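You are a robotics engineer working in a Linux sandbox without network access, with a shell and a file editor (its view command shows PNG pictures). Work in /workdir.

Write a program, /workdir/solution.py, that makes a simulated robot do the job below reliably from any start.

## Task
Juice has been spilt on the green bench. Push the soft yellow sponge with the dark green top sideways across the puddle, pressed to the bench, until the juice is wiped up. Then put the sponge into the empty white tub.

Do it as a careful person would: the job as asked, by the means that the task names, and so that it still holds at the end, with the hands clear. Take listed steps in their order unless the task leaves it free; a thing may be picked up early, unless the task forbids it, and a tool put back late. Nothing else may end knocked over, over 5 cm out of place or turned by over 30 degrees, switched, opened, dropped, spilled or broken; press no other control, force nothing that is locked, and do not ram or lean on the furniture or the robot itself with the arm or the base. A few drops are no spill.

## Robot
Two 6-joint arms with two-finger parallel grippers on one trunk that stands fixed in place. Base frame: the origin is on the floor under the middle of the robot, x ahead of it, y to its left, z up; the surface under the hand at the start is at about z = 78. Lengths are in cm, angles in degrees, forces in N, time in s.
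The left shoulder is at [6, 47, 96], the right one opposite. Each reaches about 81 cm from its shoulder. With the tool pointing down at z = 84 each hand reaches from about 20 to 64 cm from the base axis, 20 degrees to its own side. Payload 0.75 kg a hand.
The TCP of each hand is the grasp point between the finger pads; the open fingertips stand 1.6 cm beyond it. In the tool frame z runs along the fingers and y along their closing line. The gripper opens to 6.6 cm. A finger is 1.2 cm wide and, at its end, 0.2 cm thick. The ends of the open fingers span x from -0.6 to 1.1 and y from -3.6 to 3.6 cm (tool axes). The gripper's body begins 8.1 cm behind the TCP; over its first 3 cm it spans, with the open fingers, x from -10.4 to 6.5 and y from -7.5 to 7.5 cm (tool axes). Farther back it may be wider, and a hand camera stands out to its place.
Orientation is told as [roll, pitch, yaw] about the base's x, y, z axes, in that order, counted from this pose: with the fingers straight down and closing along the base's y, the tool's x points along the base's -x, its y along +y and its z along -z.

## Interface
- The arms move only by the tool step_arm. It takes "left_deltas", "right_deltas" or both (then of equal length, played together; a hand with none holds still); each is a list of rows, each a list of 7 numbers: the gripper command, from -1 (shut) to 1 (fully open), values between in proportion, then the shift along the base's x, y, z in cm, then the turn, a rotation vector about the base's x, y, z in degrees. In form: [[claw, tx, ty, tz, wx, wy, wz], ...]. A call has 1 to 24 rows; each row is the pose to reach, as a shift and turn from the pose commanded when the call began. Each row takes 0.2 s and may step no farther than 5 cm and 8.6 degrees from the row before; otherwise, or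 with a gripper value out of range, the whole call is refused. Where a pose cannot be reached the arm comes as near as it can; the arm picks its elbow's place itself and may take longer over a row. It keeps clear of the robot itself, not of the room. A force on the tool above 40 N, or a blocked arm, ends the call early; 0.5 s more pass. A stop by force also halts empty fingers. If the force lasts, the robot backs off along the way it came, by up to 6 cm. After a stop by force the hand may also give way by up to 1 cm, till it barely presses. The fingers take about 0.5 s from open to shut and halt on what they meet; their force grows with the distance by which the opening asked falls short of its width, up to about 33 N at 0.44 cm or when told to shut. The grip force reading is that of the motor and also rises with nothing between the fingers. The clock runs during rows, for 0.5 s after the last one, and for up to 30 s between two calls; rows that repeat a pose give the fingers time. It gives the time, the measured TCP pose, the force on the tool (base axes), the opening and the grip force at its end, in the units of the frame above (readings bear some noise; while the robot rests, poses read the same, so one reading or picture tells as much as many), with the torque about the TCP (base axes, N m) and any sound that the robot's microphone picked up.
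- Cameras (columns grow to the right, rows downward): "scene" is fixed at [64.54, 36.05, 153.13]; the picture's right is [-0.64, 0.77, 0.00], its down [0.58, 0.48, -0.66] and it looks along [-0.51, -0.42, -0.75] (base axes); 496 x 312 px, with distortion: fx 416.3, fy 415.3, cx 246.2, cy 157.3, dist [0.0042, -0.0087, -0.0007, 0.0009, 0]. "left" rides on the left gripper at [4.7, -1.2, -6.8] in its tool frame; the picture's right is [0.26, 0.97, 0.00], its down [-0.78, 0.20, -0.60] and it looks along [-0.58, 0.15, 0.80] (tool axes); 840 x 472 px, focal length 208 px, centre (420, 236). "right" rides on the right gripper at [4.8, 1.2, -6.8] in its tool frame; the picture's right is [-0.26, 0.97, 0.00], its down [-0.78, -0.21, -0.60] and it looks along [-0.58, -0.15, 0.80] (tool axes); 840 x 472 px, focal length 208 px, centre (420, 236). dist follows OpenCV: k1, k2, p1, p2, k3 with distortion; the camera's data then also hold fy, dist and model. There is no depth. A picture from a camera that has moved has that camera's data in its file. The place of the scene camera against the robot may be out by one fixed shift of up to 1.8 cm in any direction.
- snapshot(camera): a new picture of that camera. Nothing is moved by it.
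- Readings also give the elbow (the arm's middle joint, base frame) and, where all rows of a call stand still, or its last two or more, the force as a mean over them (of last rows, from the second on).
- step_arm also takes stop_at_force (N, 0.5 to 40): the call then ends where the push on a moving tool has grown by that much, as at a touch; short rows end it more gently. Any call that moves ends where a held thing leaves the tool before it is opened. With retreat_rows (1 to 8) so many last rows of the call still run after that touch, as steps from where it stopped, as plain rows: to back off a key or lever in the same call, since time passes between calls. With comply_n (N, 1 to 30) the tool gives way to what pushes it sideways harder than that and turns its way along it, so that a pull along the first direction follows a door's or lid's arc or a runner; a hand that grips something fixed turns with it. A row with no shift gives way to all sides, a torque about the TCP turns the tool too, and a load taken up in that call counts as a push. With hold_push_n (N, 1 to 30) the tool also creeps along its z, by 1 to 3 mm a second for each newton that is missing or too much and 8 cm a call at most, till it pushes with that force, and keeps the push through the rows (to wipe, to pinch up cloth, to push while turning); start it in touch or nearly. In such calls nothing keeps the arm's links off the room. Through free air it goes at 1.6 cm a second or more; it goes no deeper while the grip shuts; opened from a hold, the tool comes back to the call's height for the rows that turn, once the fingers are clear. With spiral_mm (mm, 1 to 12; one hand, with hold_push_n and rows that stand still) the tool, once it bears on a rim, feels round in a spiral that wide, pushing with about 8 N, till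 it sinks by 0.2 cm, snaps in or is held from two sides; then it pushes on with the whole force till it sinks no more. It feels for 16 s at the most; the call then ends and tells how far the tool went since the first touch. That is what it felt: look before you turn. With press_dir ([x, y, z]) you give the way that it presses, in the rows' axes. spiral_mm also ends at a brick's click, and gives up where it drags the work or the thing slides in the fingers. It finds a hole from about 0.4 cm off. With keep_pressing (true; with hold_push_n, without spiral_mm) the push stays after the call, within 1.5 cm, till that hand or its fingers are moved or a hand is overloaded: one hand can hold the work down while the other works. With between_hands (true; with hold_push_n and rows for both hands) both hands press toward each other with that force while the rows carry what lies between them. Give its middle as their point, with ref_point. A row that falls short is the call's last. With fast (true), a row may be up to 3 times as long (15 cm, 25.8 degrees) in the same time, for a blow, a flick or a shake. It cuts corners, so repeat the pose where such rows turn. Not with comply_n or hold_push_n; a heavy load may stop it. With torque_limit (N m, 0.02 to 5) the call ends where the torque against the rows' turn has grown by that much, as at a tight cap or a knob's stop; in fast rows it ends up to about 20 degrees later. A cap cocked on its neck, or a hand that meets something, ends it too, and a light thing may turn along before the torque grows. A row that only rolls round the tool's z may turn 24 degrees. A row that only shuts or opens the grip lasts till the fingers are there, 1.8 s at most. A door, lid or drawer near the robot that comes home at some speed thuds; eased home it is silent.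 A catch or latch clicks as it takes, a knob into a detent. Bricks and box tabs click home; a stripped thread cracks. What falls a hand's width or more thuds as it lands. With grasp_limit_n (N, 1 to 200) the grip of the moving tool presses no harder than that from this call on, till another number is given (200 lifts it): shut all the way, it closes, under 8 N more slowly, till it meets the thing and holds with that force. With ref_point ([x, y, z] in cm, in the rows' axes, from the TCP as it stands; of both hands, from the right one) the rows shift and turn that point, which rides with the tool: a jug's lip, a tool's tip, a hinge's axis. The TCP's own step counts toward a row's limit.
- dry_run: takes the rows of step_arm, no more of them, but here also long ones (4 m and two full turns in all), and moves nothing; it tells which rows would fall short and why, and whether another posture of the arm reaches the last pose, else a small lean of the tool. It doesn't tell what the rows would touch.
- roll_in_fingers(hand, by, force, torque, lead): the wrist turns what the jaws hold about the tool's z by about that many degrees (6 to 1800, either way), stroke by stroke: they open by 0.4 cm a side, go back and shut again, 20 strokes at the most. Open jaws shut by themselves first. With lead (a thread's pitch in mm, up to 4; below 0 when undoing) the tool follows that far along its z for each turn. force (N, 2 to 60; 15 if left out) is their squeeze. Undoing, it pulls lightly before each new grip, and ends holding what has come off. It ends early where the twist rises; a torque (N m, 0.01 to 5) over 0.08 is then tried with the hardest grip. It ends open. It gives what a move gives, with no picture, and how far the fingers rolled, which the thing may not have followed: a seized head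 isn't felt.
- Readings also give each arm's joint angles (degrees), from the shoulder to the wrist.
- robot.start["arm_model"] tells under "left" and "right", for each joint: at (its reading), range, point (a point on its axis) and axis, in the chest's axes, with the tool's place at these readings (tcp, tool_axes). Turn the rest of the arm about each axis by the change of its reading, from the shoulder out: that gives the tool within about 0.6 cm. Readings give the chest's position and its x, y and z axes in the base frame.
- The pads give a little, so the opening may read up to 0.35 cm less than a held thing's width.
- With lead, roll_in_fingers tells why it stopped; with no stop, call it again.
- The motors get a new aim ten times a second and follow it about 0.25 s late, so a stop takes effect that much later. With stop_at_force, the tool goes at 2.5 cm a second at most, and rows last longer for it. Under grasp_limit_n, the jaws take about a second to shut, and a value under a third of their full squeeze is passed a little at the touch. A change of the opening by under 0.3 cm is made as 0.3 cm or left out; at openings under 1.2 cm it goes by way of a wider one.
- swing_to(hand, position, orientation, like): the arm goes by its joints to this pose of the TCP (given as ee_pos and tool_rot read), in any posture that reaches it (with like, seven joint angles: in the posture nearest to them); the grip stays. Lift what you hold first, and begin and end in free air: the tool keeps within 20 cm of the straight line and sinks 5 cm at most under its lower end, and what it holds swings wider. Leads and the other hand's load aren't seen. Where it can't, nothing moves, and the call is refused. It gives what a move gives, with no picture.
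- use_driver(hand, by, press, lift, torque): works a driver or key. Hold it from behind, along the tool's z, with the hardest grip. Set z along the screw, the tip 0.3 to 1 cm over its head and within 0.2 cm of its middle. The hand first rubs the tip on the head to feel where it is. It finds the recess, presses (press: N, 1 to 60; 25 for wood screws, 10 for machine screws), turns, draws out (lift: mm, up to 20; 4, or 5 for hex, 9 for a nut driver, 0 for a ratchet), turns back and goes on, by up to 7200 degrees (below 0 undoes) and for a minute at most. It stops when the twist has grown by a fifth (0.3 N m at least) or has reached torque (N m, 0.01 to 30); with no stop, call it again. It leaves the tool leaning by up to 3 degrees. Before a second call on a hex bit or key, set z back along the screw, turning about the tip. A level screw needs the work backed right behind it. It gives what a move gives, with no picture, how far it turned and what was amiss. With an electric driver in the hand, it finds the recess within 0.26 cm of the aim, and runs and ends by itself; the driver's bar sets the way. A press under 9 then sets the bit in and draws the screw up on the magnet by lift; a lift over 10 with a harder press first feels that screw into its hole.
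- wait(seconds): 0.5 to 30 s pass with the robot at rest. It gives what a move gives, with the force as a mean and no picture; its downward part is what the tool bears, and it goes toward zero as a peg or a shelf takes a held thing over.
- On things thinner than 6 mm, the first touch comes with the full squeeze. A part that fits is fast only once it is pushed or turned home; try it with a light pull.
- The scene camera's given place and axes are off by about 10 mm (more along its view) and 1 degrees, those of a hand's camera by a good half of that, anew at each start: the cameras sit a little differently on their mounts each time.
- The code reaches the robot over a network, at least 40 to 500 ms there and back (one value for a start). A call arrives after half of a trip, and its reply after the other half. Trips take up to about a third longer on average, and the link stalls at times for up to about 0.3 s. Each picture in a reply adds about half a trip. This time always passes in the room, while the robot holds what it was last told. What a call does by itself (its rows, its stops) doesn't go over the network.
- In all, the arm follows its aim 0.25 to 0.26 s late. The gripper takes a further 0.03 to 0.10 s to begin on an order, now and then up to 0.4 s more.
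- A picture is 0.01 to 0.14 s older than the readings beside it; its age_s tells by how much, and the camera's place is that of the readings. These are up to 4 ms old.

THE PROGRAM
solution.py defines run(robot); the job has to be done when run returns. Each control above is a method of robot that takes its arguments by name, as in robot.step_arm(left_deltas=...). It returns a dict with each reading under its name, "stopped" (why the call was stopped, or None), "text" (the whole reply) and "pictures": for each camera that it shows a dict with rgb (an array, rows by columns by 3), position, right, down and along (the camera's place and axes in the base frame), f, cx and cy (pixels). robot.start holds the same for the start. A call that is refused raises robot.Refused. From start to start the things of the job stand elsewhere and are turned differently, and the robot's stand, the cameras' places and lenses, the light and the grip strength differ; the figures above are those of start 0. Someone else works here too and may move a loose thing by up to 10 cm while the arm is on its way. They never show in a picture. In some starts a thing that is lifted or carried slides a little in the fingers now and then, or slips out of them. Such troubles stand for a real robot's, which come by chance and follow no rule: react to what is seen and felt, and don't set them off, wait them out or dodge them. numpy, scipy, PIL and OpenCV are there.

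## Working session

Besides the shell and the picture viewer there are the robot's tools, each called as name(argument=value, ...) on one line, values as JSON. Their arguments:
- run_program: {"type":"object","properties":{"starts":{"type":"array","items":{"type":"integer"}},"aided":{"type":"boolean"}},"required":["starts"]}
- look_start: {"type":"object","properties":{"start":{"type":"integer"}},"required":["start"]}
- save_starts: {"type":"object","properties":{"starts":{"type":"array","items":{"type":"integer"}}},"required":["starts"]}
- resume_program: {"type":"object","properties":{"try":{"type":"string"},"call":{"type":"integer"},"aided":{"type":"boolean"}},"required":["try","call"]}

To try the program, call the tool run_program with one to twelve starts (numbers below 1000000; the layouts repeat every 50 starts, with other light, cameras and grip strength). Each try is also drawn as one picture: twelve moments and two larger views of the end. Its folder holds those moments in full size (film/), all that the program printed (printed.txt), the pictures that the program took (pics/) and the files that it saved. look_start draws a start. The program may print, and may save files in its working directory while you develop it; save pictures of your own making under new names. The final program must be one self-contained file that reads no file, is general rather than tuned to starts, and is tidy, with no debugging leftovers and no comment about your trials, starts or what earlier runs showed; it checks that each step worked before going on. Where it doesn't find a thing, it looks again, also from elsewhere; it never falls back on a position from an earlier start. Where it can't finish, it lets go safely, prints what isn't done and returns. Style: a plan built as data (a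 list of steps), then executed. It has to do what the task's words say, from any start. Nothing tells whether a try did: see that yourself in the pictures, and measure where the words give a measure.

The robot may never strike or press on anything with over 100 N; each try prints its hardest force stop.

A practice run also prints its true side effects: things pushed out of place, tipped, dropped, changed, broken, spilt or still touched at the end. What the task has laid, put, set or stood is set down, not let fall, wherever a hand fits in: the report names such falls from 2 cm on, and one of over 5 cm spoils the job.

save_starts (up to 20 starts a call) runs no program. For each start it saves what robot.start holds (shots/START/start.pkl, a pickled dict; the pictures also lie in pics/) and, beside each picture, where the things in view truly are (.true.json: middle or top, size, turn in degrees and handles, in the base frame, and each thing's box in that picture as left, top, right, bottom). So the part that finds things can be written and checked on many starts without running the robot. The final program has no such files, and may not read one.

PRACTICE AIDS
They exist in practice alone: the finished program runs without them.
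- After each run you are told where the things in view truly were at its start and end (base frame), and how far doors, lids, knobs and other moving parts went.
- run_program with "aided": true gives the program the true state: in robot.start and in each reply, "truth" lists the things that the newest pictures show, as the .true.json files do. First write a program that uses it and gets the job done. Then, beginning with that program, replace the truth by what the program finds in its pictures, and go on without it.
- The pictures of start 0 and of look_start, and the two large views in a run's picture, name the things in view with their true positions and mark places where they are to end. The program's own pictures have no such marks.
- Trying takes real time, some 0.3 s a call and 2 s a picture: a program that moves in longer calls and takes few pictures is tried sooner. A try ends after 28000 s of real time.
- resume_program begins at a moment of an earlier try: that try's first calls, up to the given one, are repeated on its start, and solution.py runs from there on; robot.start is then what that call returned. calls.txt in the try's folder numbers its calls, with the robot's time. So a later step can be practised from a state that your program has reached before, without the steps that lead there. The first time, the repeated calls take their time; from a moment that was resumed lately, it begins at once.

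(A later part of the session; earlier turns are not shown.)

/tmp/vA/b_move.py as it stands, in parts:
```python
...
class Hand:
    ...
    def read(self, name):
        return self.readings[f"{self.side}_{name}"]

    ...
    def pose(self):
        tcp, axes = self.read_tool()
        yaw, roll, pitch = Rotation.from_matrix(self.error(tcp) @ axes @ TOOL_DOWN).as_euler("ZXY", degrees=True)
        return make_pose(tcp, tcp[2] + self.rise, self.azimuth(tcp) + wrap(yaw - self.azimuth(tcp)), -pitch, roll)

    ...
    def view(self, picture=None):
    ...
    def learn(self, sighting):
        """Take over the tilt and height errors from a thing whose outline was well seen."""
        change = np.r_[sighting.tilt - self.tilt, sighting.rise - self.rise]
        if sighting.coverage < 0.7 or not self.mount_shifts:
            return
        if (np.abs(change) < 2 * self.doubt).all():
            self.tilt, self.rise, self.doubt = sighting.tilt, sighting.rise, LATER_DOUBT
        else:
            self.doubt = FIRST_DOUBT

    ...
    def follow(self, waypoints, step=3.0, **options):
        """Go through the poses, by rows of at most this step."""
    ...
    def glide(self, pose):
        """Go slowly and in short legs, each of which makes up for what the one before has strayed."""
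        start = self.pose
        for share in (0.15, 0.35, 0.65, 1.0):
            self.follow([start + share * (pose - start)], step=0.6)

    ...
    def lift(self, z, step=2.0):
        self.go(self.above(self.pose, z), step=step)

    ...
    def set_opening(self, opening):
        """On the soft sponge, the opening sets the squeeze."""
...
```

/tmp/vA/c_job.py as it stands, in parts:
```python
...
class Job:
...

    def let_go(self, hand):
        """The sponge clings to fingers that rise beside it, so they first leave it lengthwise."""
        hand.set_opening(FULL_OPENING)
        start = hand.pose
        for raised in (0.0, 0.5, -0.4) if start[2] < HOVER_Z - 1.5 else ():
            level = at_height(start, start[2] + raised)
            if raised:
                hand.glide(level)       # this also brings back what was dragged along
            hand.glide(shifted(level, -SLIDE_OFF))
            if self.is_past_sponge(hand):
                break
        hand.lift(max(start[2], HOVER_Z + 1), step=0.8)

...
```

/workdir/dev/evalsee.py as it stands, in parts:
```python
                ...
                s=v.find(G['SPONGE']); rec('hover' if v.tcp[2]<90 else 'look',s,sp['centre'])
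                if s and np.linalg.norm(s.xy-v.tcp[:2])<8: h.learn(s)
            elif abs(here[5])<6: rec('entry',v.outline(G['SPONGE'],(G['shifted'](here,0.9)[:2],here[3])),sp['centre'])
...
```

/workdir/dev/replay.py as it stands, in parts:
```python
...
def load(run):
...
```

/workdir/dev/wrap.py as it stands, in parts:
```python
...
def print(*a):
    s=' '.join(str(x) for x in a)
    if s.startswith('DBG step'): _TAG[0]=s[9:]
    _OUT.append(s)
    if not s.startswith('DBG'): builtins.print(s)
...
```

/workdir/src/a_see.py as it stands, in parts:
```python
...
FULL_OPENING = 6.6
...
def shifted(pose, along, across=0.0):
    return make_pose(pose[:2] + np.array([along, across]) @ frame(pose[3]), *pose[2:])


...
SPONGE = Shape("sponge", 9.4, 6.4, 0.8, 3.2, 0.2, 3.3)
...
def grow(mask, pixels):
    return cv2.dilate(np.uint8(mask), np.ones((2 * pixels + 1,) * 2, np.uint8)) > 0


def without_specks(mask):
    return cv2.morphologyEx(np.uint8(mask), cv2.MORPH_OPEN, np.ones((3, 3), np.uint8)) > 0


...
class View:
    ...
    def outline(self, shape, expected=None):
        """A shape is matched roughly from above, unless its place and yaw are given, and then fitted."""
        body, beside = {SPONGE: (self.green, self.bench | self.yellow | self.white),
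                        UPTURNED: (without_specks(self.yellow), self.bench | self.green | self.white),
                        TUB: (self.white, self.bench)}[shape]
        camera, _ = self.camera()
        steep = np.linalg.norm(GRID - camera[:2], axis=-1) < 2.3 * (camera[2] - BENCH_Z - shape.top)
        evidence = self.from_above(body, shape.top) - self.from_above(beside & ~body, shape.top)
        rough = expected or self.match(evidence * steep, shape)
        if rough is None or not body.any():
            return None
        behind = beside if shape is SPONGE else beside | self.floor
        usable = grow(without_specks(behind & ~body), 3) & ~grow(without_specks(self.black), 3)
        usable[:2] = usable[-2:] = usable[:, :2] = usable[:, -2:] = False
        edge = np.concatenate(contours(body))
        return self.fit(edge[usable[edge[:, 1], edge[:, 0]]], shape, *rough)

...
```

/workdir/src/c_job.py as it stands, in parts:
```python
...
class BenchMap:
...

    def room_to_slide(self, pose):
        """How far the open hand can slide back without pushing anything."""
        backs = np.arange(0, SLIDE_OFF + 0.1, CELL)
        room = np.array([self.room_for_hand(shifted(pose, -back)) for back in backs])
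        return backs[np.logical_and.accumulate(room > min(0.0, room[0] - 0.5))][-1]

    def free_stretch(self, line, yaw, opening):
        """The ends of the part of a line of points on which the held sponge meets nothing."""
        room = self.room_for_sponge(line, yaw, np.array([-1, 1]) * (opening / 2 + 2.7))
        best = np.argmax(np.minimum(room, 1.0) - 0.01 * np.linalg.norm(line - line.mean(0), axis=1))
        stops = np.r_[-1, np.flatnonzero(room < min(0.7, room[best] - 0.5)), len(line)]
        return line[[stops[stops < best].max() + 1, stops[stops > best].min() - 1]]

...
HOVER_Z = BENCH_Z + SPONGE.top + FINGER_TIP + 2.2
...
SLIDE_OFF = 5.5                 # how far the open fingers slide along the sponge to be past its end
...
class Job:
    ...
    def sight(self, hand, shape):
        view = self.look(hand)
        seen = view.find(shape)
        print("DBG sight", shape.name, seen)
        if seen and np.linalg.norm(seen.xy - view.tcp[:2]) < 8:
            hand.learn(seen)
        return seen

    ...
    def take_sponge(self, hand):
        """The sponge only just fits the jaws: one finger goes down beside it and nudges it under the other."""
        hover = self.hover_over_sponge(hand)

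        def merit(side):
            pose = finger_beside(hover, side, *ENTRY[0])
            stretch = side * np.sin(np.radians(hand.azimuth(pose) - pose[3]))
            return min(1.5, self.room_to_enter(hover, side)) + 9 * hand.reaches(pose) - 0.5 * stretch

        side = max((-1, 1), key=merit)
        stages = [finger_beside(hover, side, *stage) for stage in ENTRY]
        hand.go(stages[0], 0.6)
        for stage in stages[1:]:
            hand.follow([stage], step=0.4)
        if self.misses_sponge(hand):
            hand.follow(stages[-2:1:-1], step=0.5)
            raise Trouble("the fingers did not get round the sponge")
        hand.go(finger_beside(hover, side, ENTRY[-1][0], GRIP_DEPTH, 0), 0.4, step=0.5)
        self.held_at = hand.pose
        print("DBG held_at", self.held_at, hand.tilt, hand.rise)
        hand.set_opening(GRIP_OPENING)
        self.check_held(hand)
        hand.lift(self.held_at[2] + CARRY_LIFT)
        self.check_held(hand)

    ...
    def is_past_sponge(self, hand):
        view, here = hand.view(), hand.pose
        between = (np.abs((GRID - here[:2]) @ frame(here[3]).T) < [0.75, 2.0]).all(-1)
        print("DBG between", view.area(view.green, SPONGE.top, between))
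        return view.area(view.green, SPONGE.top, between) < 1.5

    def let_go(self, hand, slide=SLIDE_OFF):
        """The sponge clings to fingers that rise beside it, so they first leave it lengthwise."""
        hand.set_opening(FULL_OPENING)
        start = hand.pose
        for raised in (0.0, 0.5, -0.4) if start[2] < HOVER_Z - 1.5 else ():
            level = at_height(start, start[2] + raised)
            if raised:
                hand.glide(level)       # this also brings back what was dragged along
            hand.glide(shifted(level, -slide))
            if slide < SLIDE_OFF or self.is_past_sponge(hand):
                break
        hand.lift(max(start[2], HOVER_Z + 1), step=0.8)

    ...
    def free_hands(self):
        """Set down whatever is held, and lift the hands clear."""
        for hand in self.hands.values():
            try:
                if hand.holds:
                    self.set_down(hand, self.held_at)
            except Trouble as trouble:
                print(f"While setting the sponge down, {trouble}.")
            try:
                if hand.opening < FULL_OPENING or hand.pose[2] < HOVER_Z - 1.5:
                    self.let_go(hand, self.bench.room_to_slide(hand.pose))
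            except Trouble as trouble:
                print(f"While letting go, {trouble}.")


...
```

View /workdir/dev/m0.png

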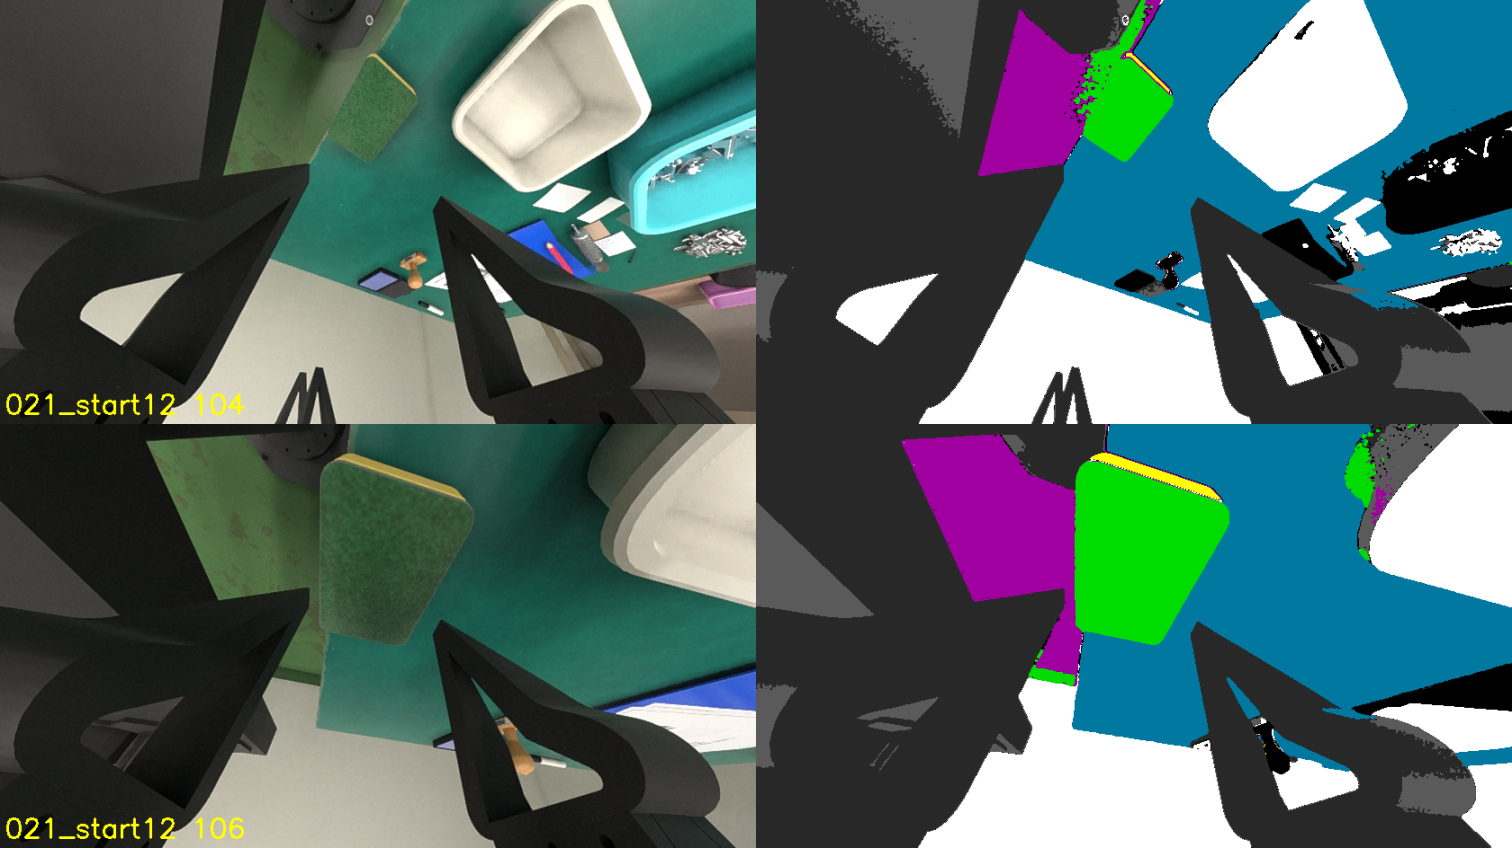

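```bash
cd /workdir; python3 - <<'E'
def rep(a,b):
    global s
    assert s.count(a)==1,(a,s.count(a)); s=s.replace(a,b)
p='/workdir/src/b_move.py'; s=open(p).read()
rep('''        """Take over the tilt and height errors from a thing whose outline was well seen."""
        change = np.r_[sighting.tilt - self.tilt, sighting.rise - self.rise]
        if sighting.coverage < 0.7 or not self.mount_shifts:
            return
''','''        """Take over the tilt and height errors from a thing whose outline was well seen."""
        change = np.r_[sighting.tilt - self.tilt, sighting.rise - self.rise]
''')
open(p,'w').write(s)
p='/workdir/src/c_job.py'; s=open(p).read()
rep('if seen and np.linalg.norm(seen.xy - view.tcp[:2]) < 8:','if seen and seen.whole and np.linalg.norm(seen.xy - view.tcp[:2]) < 8:')
a=s.index('    def room_to_slide'); b=s.index('    def free_stretch'); s=s[:a]+s[b:]
rep('def let_go(self, hand, slide=SLIDE_OFF):','def let_go(self, hand):')
rep('''            hand.glide(shifted(level, -slide))
            if slide < SLIDE_OFF or self.is_past_sponge(hand):''','''            hand.glide(shifted(level, -SLIDE_OFF))
            if self.is_past_sponge(hand):''')
rep('''            hand.follow(stages[-2:1:-1], step=0.5)
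''','')
rep('''                if hand.opening < FULL_OPENING or hand.pose[2] < HOVER_Z - 1.5:
                    self.let_go(hand, self.bench.room_to_slide(hand.pose))
''','''                if hand.holds:
                    self.let_go(hand)
                if hand.opening < FULL_OPENING:
                    hand.set_opening(FULL_OPENING)
                if hand.pose[2] < HOVER_Z:
                    hand.lift(HOVER_Z + 1, step=0.8)
''')
open(p,'w').write(s)
E
sed -i 's/if s and np.linalg.norm(s.xy-v.tcp\[:2\])<8: h.learn(s)/if s and s.whole and np.linalg.norm(s.xy-v.tcp[:2])<8: h.learn(s)/' dev/evalsee.py
rm -rf /tmp/vA /tmp/vC /tmp/ev_*; cp -r src /tmp/vA; cp -r src /tmp/vC; python3 - <<'E'
p='/tmp/vC/a_see.py'; s=open(p).read()
a='''        behind = beside if shape is SPONGE else beside | self.floor
        usable = grow(without_specks(behind & ~body), 3)'''
assert a in s
s=s.replace(a,'''        usable = grow(without_specks((beside | self.floor) & ~body), 3)'''); open(p,'w').write(s)
E
R=$(ls runs | grep '^01[2349]\|^020\|021_start12'); time ( python3 dev/evalsee.py /tmp/vA A $R & python3 dev/evalsee.py /tmp/vC C $R; wait ); python3 dev/evalsee2.py A C | head -8; python3 - <<'E'
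import glob,pickle,numpy as np
np.set_printoptions(suppress=True,linewidth=220,precision=2)
V={v:{k:x for f in glob.glob(f'/tmp/ev_{v}_*.pkl') for k,x in pickle.load(open(f,'rb')).items()} for v in 'AC'}
for k,x in sorted(V['A'].items()):
    y=V['C'][k]
    if k[2] in('look','hover','entry') and (x is None or y is None or abs(x[3]-y[3])>0.05 or np.hypot(*(x-y)[:2])>0.25) and k[1]<135: print(k,x,y)
E
```

```text
look    A n 115 none 0 err [0.73 1.77 2.92] cov [0.56 0.58 0.85 1.   1.  ] rise [-0.9  -0.67 -0.13  0.13  0.54] shift [0. 0. 0.]
look    C n 115 none 0 err [0.82 1.9  3.68] cov [0.75 0.89 1.   1.   1.  ] rise [-0.82 -0.65 -0.12  0.28  0.63] shift [0.   0.8  1.83]
hover   A n 156 none 0 err [0.5  0.66 1.28] cov [0.69 0.69 0.69 0.9  1.  ] rise [-0.7  -0.19  0.    0.15  0.37] shift [0. 0. 0.]
hover   C n 156 none 0 err [0.51 0.67 1.28] cov [0.89 1.   1.   1.   1.  ] rise [-0.7  -0.34 -0.    0.15  0.32] shift [0.01 0.06 0.58]
entry   A n 52 none 0 err [0.38 0.68 1.16] cov [0.78 0.82 0.89 0.92 0.94] rise [-0.19 -0.13  0.01  0.06  0.08] shift [0. 0. 0.]
entry   C n 52 none 0 err [0.38 0.68 1.16] cov [0.78 0.86 0.89 0.92 0.94] rise [-0.19 -0.13  0.01  0.07  0.21] shift [0.   0.01 0.02]
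tub     A n 171 none 0 err [0.6  1.02 1.86] cov [0.69 0.78 0.92 0.94 1.  ] rise [-0.25 -0.12  0.16  0.77  1.13] shift [0. 0. 0.]
tub     C n 171 none 0 err [0.6  1.02 1.86] cov [0.69 0.78 0.92 0.94 1.  ] rise [-0.25 -0.12  0.16  0.77  1.13] shift [0.   0.03 0.2 ]
('012_start5', 1, 'look') [ 0.35 -1.81 12.02  0.89  0.13 -5.9   1.76] [ 1.02 -1.42 11.51  1.    0.29 -6.21  0.34]
('012_start9', 1, 'look') [  1.28   0.77 101.44   0.67   0.05  -4.13  -3.63] [  1.25  -0.16 102.17   1.     0.27  -4.97  -2.17]
('012_start9', 3, 'look') [  0.53   0.5  101.1    1.    -0.06  -3.52  -2.43] [ -0.38   0.41 101.06   1.    -0.09  -1.79   0.17]
('012_start9', 17, 'look') [ -0.04   0.27 101.3    1.    -0.1   -3.07  -0.81] [ -0.75   0.17 101.28   1.    -0.02  -1.78   1.12]
('013_start1', 1, 'look') [ 2.05 -1.61 37.04  0.89 -0.24 -0.32  1.07] [ 2.34 -1.31 36.57  1.   -0.07 -0.29  0.31]
('013_start13', 68, 'hover') [-0.15 -0.37 92.16  0.86 -0.61  2.01  0.39] [-0.15 -0.41 92.2   0.97 -0.6   1.87  0.15]
('013_start13', 70, 'hover') [-0.17 -0.36 92.18  0.89  0.01  1.96  0.48] [-0.17 -0.41 92.2   0.94  0.01  1.8   0.21]
('013_start18', 3, 'look') [-0.85  0.33 96.82  0.75  0.13 -2.16  0.37] [-0.14  0.28 96.92  1.    0.27 -3.85 -0.7 ]
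('013_start18', 17, 'look') [-0.54  0.47 97.15  1.   -0.33 -2.76  0.29] [-0.07  0.41 97.18  1.   -0.41 -4.06 -0.58]
('013_start18', 68, 'hover') [  0.32   0.24 120.03   0.89  -0.7    2.26  -1.21] [  0.33   0.2  120.05   1.    -0.7    2.12  -1.4 ]
('013_start2', 1, 'look') [  1.58  -0.04 118.27   0.56   0.14  -0.4    0.27] [  1.79   0.15 118.14   0.75   0.38  -0.22  -0.37]
('013_start2', 17, 'look') [  0.3    0.   118.3    0.75   0.01   0.92   0.7 ] [  0.64   0.23 118.27   1.     0.12   0.95  -0.43]
('013_start59', 3, 'look') [ -0.37   0.43 100.3    0.72   0.54  -2.38  -0.65] [  0.27   0.56 100.27   1.     0.63  -3.3   -2.29]
('013_start59', 17, 'look') [ -0.23   0.53 100.45   0.92  -0.05  -2.59  -0.76] [  0.39   0.54 100.58   1.     0.53  -3.81  -2.26]
('013_start59', 19, 'hover') [-0.14  0.11 98.94  0.89 -0.03 -2.58 -0.64] [-0.12  0.2  98.9   1.   -0.07 -2.34 -1.29]
('014_start50', 1, 'look') [  2.55   0.32 104.01   0.89  -0.08  -2.81  -3.16] [  2.48  -0.28 104.48   1.     0.02  -3.13  -2.02]
('014_start50', 68, 'hover') [ 0.25  0.18 83.64  0.89 -0.05 -1.25 -1.05] [ 0.24  0.13 83.69  1.   -0.05 -1.49 -1.26]
('014_start54', 1, 'look') [ 0.86 -1.12  4.84  0.83  0.09 -0.06  0.07] [ 1.53 -1.32  4.76  1.    0.16 -1.09 -0.39]
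('014_start54', 64, 'look') [ 0.5  -0.01 74.62  0.81 -0.37 -3.63 -0.79] [ 0.76  0.04 74.65  1.   -0.31 -2.89 -0.96]
('014_start56', 1, 'look') [ 1.94 -0.1  62.78  0.75  0.22  0.2  -0.44] [ 3.56 -0.93 62.65  1.    0.07 -2.9  -1.18]
('014_start56', 3, 'look') [ 1.02  0.21 64.02  1.    0.13  0.85 -0.7 ] [ 1.71 -0.19 64.02  1.    0.29 -1.64 -1.49]
('014_start56', 17, 'look') [ 0.79  0.43 64.12  1.   -0.14  1.61 -0.73] [ 1.31  0.21 64.1   1.   -0.17 -0.13 -1.44]
('014_start56', 75, 'entry') [  0.16   0.23 -91.17   0.83  -0.06   1.66  -1.67] [  0.16   0.22 -91.09   0.89  -0.06   1.57  -1.76]
('014_start58', 65, 'look') [-0.55 -1.5  89.17  0.94 -0.54 -3.56  1.81] [-0.57 -1.54 89.12  1.   -0.5  -3.66  1.81]
('014_start61', 3, 'look') [  0.16  -0.77 106.03   0.75   0.01  -2.4   -1.84] [  0.53  -0.61 105.96   1.    -0.02  -2.29  -2.98]
('014_start61', 62, 'look') [ 0.16  0.26 81.38  0.86 -0.58  2.33 -0.25] [ 0.38  0.31 81.62  1.   -0.55  2.98 -0.44]
('014_start65', 1, 'look') [ 0.37 -0.16 73.88  0.75 -0.18 -0.35 -0.57] [ 1.82 -0.73 73.77  1.   -0.19 -3.59 -1.63]
('014_start65', 3, 'look') [ 0.17  0.28 73.59  1.   -0.18  0.35 -1.33] [ 0.82  0.08 73.56  1.   -0.18 -1.81 -2.27]
('014_start65', 17, 'look') [ 0.1   0.43 73.45  1.   -0.03  0.88 -1.6 ] [ 0.66  0.32 73.41  1.   -0.06 -0.68 -2.42]
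('014_start65', 74, 'hover') [ 0.02 -0.71 86.75  0.89 -0.01 -2.26  0.2 ] [ 0.01 -0.77 86.85  1.   -0.   -2.55 -0.09]
('014_start66', 67, 'look') [ 0.64  0.11 77.68  0.75 -0.54 -2.22 -0.37] [ 0.93  0.12 77.7   1.   -0.5  -1.45 -0.74]
('014_start67', 1, 'look') [ 0.44 -2.27 22.35  0.89 -0.02 -1.53  2.23] [ 0.64 -2.08 22.15  1.    0.05 -1.6   1.69]
('019_start27', 1, 'look') [ 2.37 -0.3  93.36  0.75  0.09  0.46  0.56] [ 2.65 -0.19 93.49  1.    0.14  0.22  0.03]
('019_start27', 66, 'look') [ 0.33 -0.47 88.05  0.64 -0.4   1.65  1.94] [ 0.33 -0.6  88.2   0.89 -0.3   1.44  1.83]
('019_start27', 108, 'look') [ 0.26 -0.49 92.04  0.81 -0.6   1.49  1.72] [ 0.37 -0.53 92.42  0.94 -0.57  1.66  1.47]
('019_start27', 110, 'look') [-0.57 -1.31 93.24  0.92 -0.9  -2.39  0.68] [-0.1  -0.91 93.16  0.92 -0.27 -0.33  0.84]
('019_start77', 1, 'look') [ 2.64 -1.23 93.14  0.64  0.   -0.33  1.65] [ 3.47 -0.99 92.97  1.    0.15 -0.91  0.4 ]
('019_start77', 72, 'hover') [-0.04 -0.58 56.46  0.94 -0.18  0.22  0.97] [ 0.02 -0.6  56.31  1.   -0.2   0.71  0.35]
('019_start77', 75, 'hover') [-0.19 -0.61 56.37  0.94  0.   -0.16  1.09] [-0.15 -0.63 56.26  1.    0.    0.18  0.42]
('019_start77', 83, 'entry') [  -0.06   -0.5  -126.49    0.81    0.04    0.37    1.32] [  -0.05   -0.48 -126.92    0.89    0.01    0.78    0.45]
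('020_start12', 65, 'look') [ 0.25 -0.8   7.89  0.83 -0.26  3.5  -0.19] [-0.31 -1.42  8.02  0.94 -0.79  1.47 -1.83]
('020_start12', 70, 'hover') [ 0.02 -0.23  8.58  1.   -0.09  2.61  0.55] [-0.56 -0.24  8.28  0.97 -0.24  0.33  2.64]
('020_start27', 1, 'look') [ 2.61 -0.18 92.95  0.75  0.07  0.21  0.07] [ 2.88 -0.09 93.25  1.    0.11 -0.02 -0.42]
('020_start27', 19, 'hover') [ 0.07  0.61 96.17  0.92  0.01  3.44  0.61] [ 0.06  0.65 96.19  1.    0.01  3.67  0.56]
('020_start27', 66, 'look') [ 0.28 -0.43 86.43  0.64 -0.46  1.74  2.08] [ 0.26 -0.74 86.85  0.97 -0.32  1.14  1.65]
('021_start12', 104, 'look') [ 0.25 -0.66 94.32  0.69 -0.35  3.57  0.26] [-0.17 -0.96 93.9   0.81 -0.62  2.15 -0.32]
('021_start12', 106, 'hover') [ 0.07 -0.51 95.2   0.69 -0.19  3.34 -0.  ] [ 0.01 -0.54 95.32  1.   -0.61  2.79 -0.53]
('021_start12', 108, 'hover') [ 0.03 -0.49 95.28  0.69  0.02  3.11 -0.26] [ 0.01 -0.49 95.23  1.    0.08  3.08 -0.35]
('021_start12', 110, 'hover') [ 0.01 -0.51 95.34  0.69 -0.08  3.12 -0.25] [-0.02 -0.52 95.37  1.   -0.11  3.03 -0.55]
('021_start12', 112, 'hover') [ 0.01 -0.51 95.35  0.69 -0.03  2.97 -0.25] [-0.   -0.51 95.29  1.   -0.01  2.96 -0.52]
('021_start12', 114, 'hover') [-0.01 -0.51 95.31  0.69  0.02  3.05 -0.37] [-0.02 -0.52 95.28  1.    0.02  3.03 -0.59]
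('021_start12', 116, 'hover') [-0.01 -0.51 95.39  0.69 -0.01  2.97 -0.39] [-0.01 -0.52 95.35  1.   -0.01  3.01 -0.56]
('021_start12', 118, 'hover') [-0.01 -0.5  95.35  0.69  0.01  2.98 -0.34] [-0.01 -0.5  95.28  1.    0.01  3.16 -0.52]
('021_start12', 126, 'look') [ 0.2  -0.44 94.26  0.58 -0.41  3.76  0.69] [ 0.06 -0.59 94.6   1.   -0.36  3.14  0.56]
('021_start12', 128, 'hover') [ 0.1  -0.45 95.23  0.69 -0.21  3.33  0.11] [ 0.04 -0.47 95.44  1.   -0.33  2.87 -0.38]
('021_start12', 130, 'hover') [ 0.01 -0.53 95.24  0.69 -0.05  3.07 -0.29] [-0.03 -0.54 95.27  1.   -0.02  2.87 -0.51]
('021_start12', 132, 'hover') [ 0.   -0.51 95.33  0.69 -0.01  3.08 -0.42] [-0.02 -0.51 95.36  1.    0.01  2.87 -0.56]
('021_start12', 134, 'hover') [-0.01 -0.51 95.42  0.69  0.01  2.83 -0.37] [-0.02 -0.51 95.38  1.    0.01  2.82 -0.51]
real	2m11.719s
user	4m11.730s
sys	0m9.158s
```

```bash
cd /workdir && ls dev runs | head -100 && wc -l src/*.py && cat dev/build.py
```

```text
dev:
brief.sh
build.py
cast.py
col.py
dbg.sh
dims.py
dims2.py
ed.py
entry.py
err.py
evalsee.py
evalsee2.py
evalshots.py
fake.py
hues.py
hues2.py
inhand.py
keep
kin.py
lst.py
m0.png
m1.png
masks.py
moves.py
pics.py
pud.py
pud2.py
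relay.py
replay.py
rp.py
sheet.py
slide.py
slips.py
src_v1
tagpics.py
tr.sh
tsee.py
tsee2.py
tubmoves.py
upt.py
vis0.py
vis1.py
wrap.py
x_badentry.py
x_entry.py
x_faults.py
x_snag.py
x_tub.py

runs:
002_start0
003_start0
004_start1
004_start12
004_start13
004_start18
004_start2
004_start5
004_start7
004_start9
005_start0
005_start12
005_start18
005_start7
006_start0
006_start1
006_start11
006_start13
006_start18
006_start2
006_start3
006_start6
007_start0
007_start1
007_start13
007_start18
008_start0
008_start1
008_start13
008_start3
009_start0
009_start1
009_start13
009_start3
010_start0
010_start1
010_start3
011_start0
011_start12
011_start3
011_start7
012_start12
012_start14
012_start5
012_start9
013_start1
013_start13
013_start18
013_start2
  345 src/a_see.py
  204 src/b_move.py
  529 src/c_job.py
 1078 total
"""python3 dev/build.py [debug] [extra.py]: joins src/* into solution.py"""
import sys,re
src=''.join(open(f'/workdir/src/{n}.py').read().rstrip('\n')+'\n\n\n' for n in('a_see','b_move','c_job')).rstrip('\n')+'\n'
if 'debug' in sys.argv:
    for x in sys.argv[2:]: src+='\n\n'+open(x).read()
    src+='\n\n'+open('/workdir/dev/wrap.py').read()
else:
    src=''.join(l for l in src.splitlines(True) if 'print("DBG' not in l)
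open('/workdir/solution.py','w').write(src); compile(src,'solution.py','exec'); print(len(src.splitlines()),'lines')
```

```bash
cd /workdir && cat src/a_see.py
```

```text
"""Wipe the spilt juice up with the sponge, then put the sponge into the white tub.

The right hand takes the sponge, wipes, and sets it down. Once the bench is seen to be dry, the hand
that reaches the tub takes the sponge there. Lengths are in cm, angles in degrees.
"""
from dataclasses import dataclass

import cv2
import numpy as np
from scipy.ndimage import distance_transform_edt, map_coordinates
from scipy.optimize import least_squares
from scipy.spatial.transform import Rotation

BENCH_Z = 78.0
CELL = 0.5                      # raster over the part of the bench that the arms can work on
GRID = np.stack(np.meshgrid(np.arange(12, 72, CELL), np.arange(-56, 56, CELL), indexing="ij"), -1)

FINGER_TIP = 1.6                # how far the fingertips stand beyond the TCP
FULL_OPENING = 6.6
TOOL_DOWN = np.diag([-1.0, 1.0, -1.0])


class Trouble(Exception):
    """A step did not work."""


class OutOfReach(Trouble):
    """The hand cannot get to the sponge."""


# ---------------------------------------------------------------- geometry

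def unit(vector):
    return vector / np.linalg.norm(vector)


def heading(yaw):
    return np.array([np.cos(np.radians(yaw)), np.sin(np.radians(yaw))])


def bearing(vector):
    return np.degrees(np.arctan2(vector[1], vector[0]))


def wrap(angle, period=360.0):
    return (angle + period / 2) % period - period / 2


def turn(rotation_vector):
    return Rotation.from_rotvec(rotation_vector, degrees=True).as_matrix()


def turn_between(first, second):
    return Rotation.from_matrix(second @ first.T).as_rotvec(degrees=True)


def make_pose(xy, z, yaw, lean=0.0, roll=0.0):
    """A hand pose. Lean tips the fingers toward the yaw's heading, roll about that heading."""
    return np.array([xy[0], xy[1], z, yaw, lean, roll], float)


def at_height(pose, z):
    return make_pose(pose[:2], z, *pose[3:])


def frame(yaw):
    """The directions along and across this heading."""
    return np.array([heading(yaw), heading(yaw + 90)])


def shifted(pose, along, across=0.0):
    return make_pose(pose[:2] + np.array([along, across]) @ frame(pose[3]), *pose[2:])


def tool_axes(pose):
    return Rotation.from_euler("ZXY", [pose[3], pose[5], -pose[4]], degrees=True).as_matrix() @ TOOL_DOWN


def tip_pose(xy, height, yaw, lean, roll=0.0, finger=0):
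    """The pose that puts a fingertip (-1 or 1), or the point between them (0), at this height over the bench."""
    pose = make_pose(xy, BENCH_Z + height, yaw, lean, roll)
    pose[:3] -= tool_axes(pose) @ [0, finger * FULL_OPENING / 2, FINGER_TIP]
    return pose


def cell_values(raster, points):
    """The values of a raster on GRID at bench points."""
    index = (np.asarray(points) - GRID[0, 0]) / CELL
    return map_coordinates(raster, [index[..., 0], index[..., 1]], order=1)


@dataclass(frozen=True)
class Shape:
    """A thing whose outline from above is a rounded rectangle."""
    name: str
    length: float
    width: float
    corner: float
    top: float                  # height of the outline over the bench
    skirt: float                # how far the outline's colour reaches down the sides
    band: float                 # and how far inward

    def distance(self, points, xy, yaw):
        """Signed distance of points from the outline, below 0 inside."""
        over = np.abs((points - xy) @ frame(yaw).T) - [self.length / 2 - self.corner, self.width / 2 - self.corner]
        return np.linalg.norm(over.clip(0), axis=-1) + over.max(-1).clip(None, 0) - self.corner


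SPONGE = Shape("sponge", 9.4, 6.4, 0.8, 3.2, 0.2, 3.3)
UPTURNED = Shape("upturned sponge", 9.4, 6.4, 0.8, 3.2, 2.3, 3.3)
TUB = Shape("white tub", 16.6, 12.55, 2.6, 5.45, 0.6, 1.7)


@dataclass
class Sighting:
    """Where a thing was seen, and what its outline tells about the hand that saw it."""
    shape: Shape
    xy: np.ndarray
    yaw: float
    coverage: float             # share of the outline that was seen
    tilt: np.ndarray
    rise: float

    @property
    def whole(self):
        return self.coverage > 0.55

    def agrees(self, other, distance, angle):
        return np.linalg.norm(self.xy - other.xy) < distance and abs(wrap(self.yaw - other.yaw, 180)) < angle


# ---------------------------------------------------------------- seeing

def grow(mask, pixels):
    return cv2.dilate(np.uint8(mask), np.ones((2 * pixels + 1,) * 2, np.uint8)) > 0


def without_specks(mask):
    return cv2.morphologyEx(np.uint8(mask), cv2.MORPH_OPEN, np.ones((3, 3), np.uint8)) > 0


def contours(mask):
    return [c[:, 0] for c in cv2.findContours(np.uint8(mask), cv2.RETR_EXTERNAL, cv2.CHAIN_APPROX_NONE)[0]]


def balanced(rgb):
    """The picture, smoothed, and with the colour cast taken off that the room's pale things show."""
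    smooth = cv2.GaussianBlur(np.float32(rgb) / 255, (0, 0), 0.8)
    tints = smooth / smooth[..., 1:2].clip(0.01)
    pale = (np.abs(tints - [1, 1, 0.94]) < 0.13).all(-1) & (smooth[..., 1] > 0.35) & (smooth.max(-1) < 0.95)
    return np.float32(smooth * [0.97, 1, 0.97] / np.median(tints[pale], 0)) if pale.sum() > 1000 else smooth


class View:
    """One picture, sorted into colours that are judged against the bench's own."""

    def __init__(self, picture, hand=None):
        self.hand = hand
        self.focal = np.array([picture["f"], picture.get("fy", picture["f"])])
        self.centre = np.array([picture["cx"], picture["cy"]])
        self.position = np.array(picture["position"], float)
        self.axes = np.array([picture["right"], picture["down"], picture["along"]]).T
        if hand:
            self.tcp, self.tool = hand.read_tool()
        hue, self.saturation, self.value = cv2.split(cv2.cvtColor(balanced(picture["rgb"]), cv2.COLOR_RGB2HSV))
        teal = (hue > 150) & (hue < 185) & (self.saturation > 0.4) & (self.value > 0.15)
        bench_hue, bench_value = (np.median(hue[teal]), np.median(self.value[teal])) if teal.any() else (172, 0.4)
        light = self.value / bench_value
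        coloured = self.saturation * light > 0.12
        self.robot = ~coloured & (light < 1.1)
        self.black = ~coloured & (light < 0.62)
        self.bench = coloured & (hue > bench_hue - 19) & (hue < bench_hue + 14) & (light < 1.9)
        self.green = without_specks(coloured & (hue > bench_hue - 54) & (hue <= bench_hue - 19))
        self.yellow = coloured & (hue >= 43) & (hue < 75) & (self.saturation > 0.3)
        self.orange = (hue > 15) & (hue < 43) & (self.saturation > 0.25) & (light > 0.6)
        self.floor = coloured & (hue >= 75) & (hue <= bench_hue - 54)
        self.white = (self.saturation < 0.27) & (light > 1.2) & ~self.bench

    def camera(self, tilt=None, rise=None):
        """The camera's true place and axes, given the errors of the hand that carries it."""
        if not self.hand:
            return self.position, self.axes
        error = self.hand.error(self.tcp, tilt)
        arm = self.position + self.tool @ self.hand.mount - self.tcp
        return self.tcp + [0, 0, self.hand.rise if rise is None else rise] + error @ arm, error @ self.axes

    def on_plane(self, pixels, height, tilt=None, rise=None):
        """Where the pixels' rays meet the plane at this height over the bench, and how far off."""
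        position, axes = self.camera(tilt, rise)
        rays = np.c_[(pixels - self.centre) / self.focal, np.ones(len(pixels))] @ axes.T
        depth = (BENCH_Z + height - position[2]) / np.minimum(rays[:, 2], -1e-3)
        return position[:2] + depth[:, None] * rays[:, :2], depth

    def from_above(self, mask, height=0.0):
        """A mask redrawn on GRID, as if all of it lay at this height over the bench."""
        position, axes = self.camera()
        local = (np.dstack([GRID, np.full(GRID.shape[:2], BENCH_Z + height)]) - position) @ axes
        pixels = np.float32(self.centre + self.focal * local[..., :2] / np.maximum(local[..., 2:], 1e-3))
        pixels[local[..., 2] < 1] = -9
        return cv2.remap(np.float32(mask), pixels.clip(-9, 9999), None, cv2.INTER_LINEAR)

    def area(self, mask, height, zone):
        """The cm² of a mask that lie, at this height, within a zone of GRID."""
        return self.from_above(mask, height)[zone].sum() * CELL ** 2

    def find(self, shape):
        """The tub, or the sponge whichever side up."""
        return self.outline(shape) or (self.outline(UPTURNED) if shape is SPONGE else None)

    def outline(self, shape, expected=None):
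        """A shape is matched roughly from above, unless its place and yaw are given, and then fitted."""
        body, beside = {SPONGE: (self.green, self.bench | self.yellow | self.white),
                        UPTURNED: (without_specks(self.yellow), self.bench | self.green | self.white),
                        TUB: (self.white, self.bench)}[shape]
        camera, _ = self.camera()
        steep = np.linalg.norm(GRID - camera[:2], axis=-1) < 2.3 * (camera[2] - BENCH_Z - shape.top)
        evidence = self.from_above(body, shape.top) - self.from_above(beside & ~body, shape.top)
        rough = expected or self.match(evidence * steep, shape)
        if rough is None or not body.any():
            return None
        behind = beside if shape is SPONGE else beside | self.floor
        usable = grow(without_specks(behind & ~body), 3) & ~grow(without_specks(self.black), 3)
        usable[:2] = usable[-2:] = usable[:, :2] = usable[:, -2:] = False
        edge = np.concatenate(contours(body))
        return self.fit(edge[usable[edge[:, 1], edge[:, 0]]], shape, *rough)

    @staticmethod
    def match(evidence, shape):
        """The place and yaw at which the evidence is for the thing inside its outline, against it around."""
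        span = int(np.hypot(shape.length, shape.width) / 2 / CELL) + 4
        offsets = CELL * (np.indices((2 * span + 1,) * 2).transpose(1, 2, 0) - span)
        best, rough = 0.2, None
        for yaw in range(0, 180, 9):
            distance = shape.distance(offsets, np.zeros(2), yaw)
            inside, around = (distance < -0.2) & (distance > -shape.band), (distance > 0.4) & (distance < 2.0)
            scores = []
            for zone, sign in ((inside, 1), (around, -1)):
                vote = sign * evidence
                scores.append(cv2.filter2D(np.where(vote > 0, vote, 2 * vote), -1, np.float32(zone / zone.sum()),
                                           borderType=cv2.BORDER_CONSTANT))
            score = np.minimum((scores[0] + scores[1]) / 2, 2 * np.minimum(*scores))
            if score.max() > best:
                best, rough = score.max(), (GRID.reshape(-1, 2)[score.argmax()], float(yaw))
        return rough

    def fit(self, edge, shape, xy, yaw):
        """Fit the outline to edge pixels; its known size also tells the hand's tilt and height."""
        known = np.r_[self.hand.tilt, self.hand.rise] if self.hand else np.zeros(3)
        doubt = self.hand.doubt if self.hand else np.ones(3)

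        def misses(guess, pixels):
            layers = []
            for height in (shape.top, shape.top - shape.skirt):
                points, depth = self.on_plane(pixels, height, guess[3:5], guess[5])
                layers.append(shape.distance(points, guess[:2], guess[2]) * self.focal[0] / depth)
            return np.minimum(*layers) + 0.5

        def cost(guess, pixels, scale):
            miss = misses(guess, pixels)
            tempered = np.sign(miss) * scale * np.sqrt(np.log1p((miss / scale) ** 2))
            return np.r_[tempered * np.sqrt(60 / len(pixels)), (guess[3:] - known) / doubt]

        guess = np.r_[xy, yaw, known]
        for gate, scale in ((1.5, 4.0), (0.6, 1.2)):
            points, _ = self.on_plane(edge, shape.top, guess[3:5], guess[5])
            near = edge[np.abs(shape.distance(points, guess[:2], guess[2])) < gate]
            if len(near) < 25:
                return None
            guess = least_squares(cost, guess, args=(near[::1 + len(near) // 250], scale), max_nfev=25).x
        points, _ = self.on_plane(near[np.abs(misses(guess, near)) < 2], shape.top, guess[3:5], guess[5])
        coverage = len(np.unique(bearing((points - guess[:2]).T) // 10)) / 36
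        if coverage < 0.33:
            return None
        return Sighting(shape, guess[:2], guess[2], coverage, guess[3:5], guess[5])

    def juice(self):
        """The orange patches on the bench, largest first."""
        patches = []
        for contour in contours(cv2.morphologyEx(np.uint8(self.orange), cv2.MORPH_CLOSE, np.ones((5, 5), np.uint8))):
            outline, _ = self.on_plane(contour, 0.1)
            if len(contour) < 6 or (outline < GRID[0, 0]).any() or (outline > GRID[-1, -1]).any():
                continue
            filled = cv2.fillPoly(np.zeros(self.orange.shape, np.uint8), [contour], 1)
            core = (cv2.erode(filled, np.ones((3, 3), np.uint8)) > 0) & (self.saturation > 0.4)
            low, middle, high = np.percentile(self.value[core], [10, 50, 90]) if core.any() else (0, 1, 1)
            hidden = grow(filled, 3) & self.black
            whole = not hidden.any() and not (filled[[0, -1]].any() or filled[:, [0, -1]].any())
            patches.append(Patch(outline, cv2.contourArea(np.float32(outline)), high - low < 0.27 * middle, whole))
        return sorted(patches, key=lambda patch: -patch.area)

    def puddle(self):
        return next((patch for patch in self.juice() if patch.smooth and patch.area > 5), None)

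    def mount_shift(self):
        """How far the camera sits from its given place, told by the open fingertips, or None."""
        corners = np.array([[0.6, side * FULL_OPENING / 2, FINGER_TIP] for side in (-1, 1)])

        def project(points, shift):
            local = ((np.asarray(points) - shift) @ self.tool.T + self.tcp - self.position) @ self.axes
            return self.centre + self.focal * local[:, :2] / local[:, 2:]

        seen = []
        for corner in corners:
            rim = [0.3, 0.7 * np.sign(corner[1]), -1]
            tip, on_end, on_rim = project([corner, corner - [1, 0, 0], corner + rim], np.zeros(3))
            end, rim = unit(on_end - tip), unit(on_rim - tip)
            window = cv2.circle(np.zeros(self.black.shape, np.uint8), tuple(int(c) for c in tip), 60, 1, -1)
            blobs = contours(without_specks(window & self.black))
            if not blobs:
                return None
            finger = max(blobs, key=cv2.contourArea)
            tip = finger[np.argmin(finger @ (end + rim))]
            lines = [self.dark_edge(tip, end, -rim, np.arange(2, 12)), self.dark_edge(tip, rim, -end, np.arange(4, 26))]
            seen.append(np.linalg.lstsq(*map(np.array, zip(*lines)), rcond=None)[0])
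        result = least_squares(lambda shift: (project(corners, shift) - seen).ravel(), np.zeros(3))
        return result.x if np.abs(result.fun).max() < 2 and np.abs(result.x).max() < 2 else None

    def dark_edge(self, start, along, outward, steps):
        """The line (normal, offset) at which a finger's edge gives way to the lighter background."""
        across = np.arange(-6, 6.1, 0.5)
        for _ in range(2):
            normal = np.array([-along[1], along[0]])
            normal *= np.sign(normal @ outward)
            samples = start + steps[:, None, None] * along + across[None, :, None] * normal
            rising = np.diff(map_coordinates(self.value, [samples[..., 1], samples[..., 0]], order=1))
            weight = (rising - 0.6 * rising.max(1, keepdims=True)).clip(0) + 1e-9
            offsets = weight @ (across[1:] - 0.25) / weight.sum(1)
            slope, offset = np.polyfit(steps, offsets, 1) if len(steps) > 15 else (0, np.median(offsets))
            start, along = start + offset * normal, unit(along + slope * normal)
        return normal, normal @ start


@dataclass
class Patch:
    """An orange patch on the bench."""
    outline: np.ndarray
    area: float
    smooth: bool                # evenly lit, as a liquid is and wood is not
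    whole: bool                 # not cut by the picture's border or a finger

    @property
    def xy(self):
        return (self.outline.min(0) + self.outline.max(0)) / 2
```

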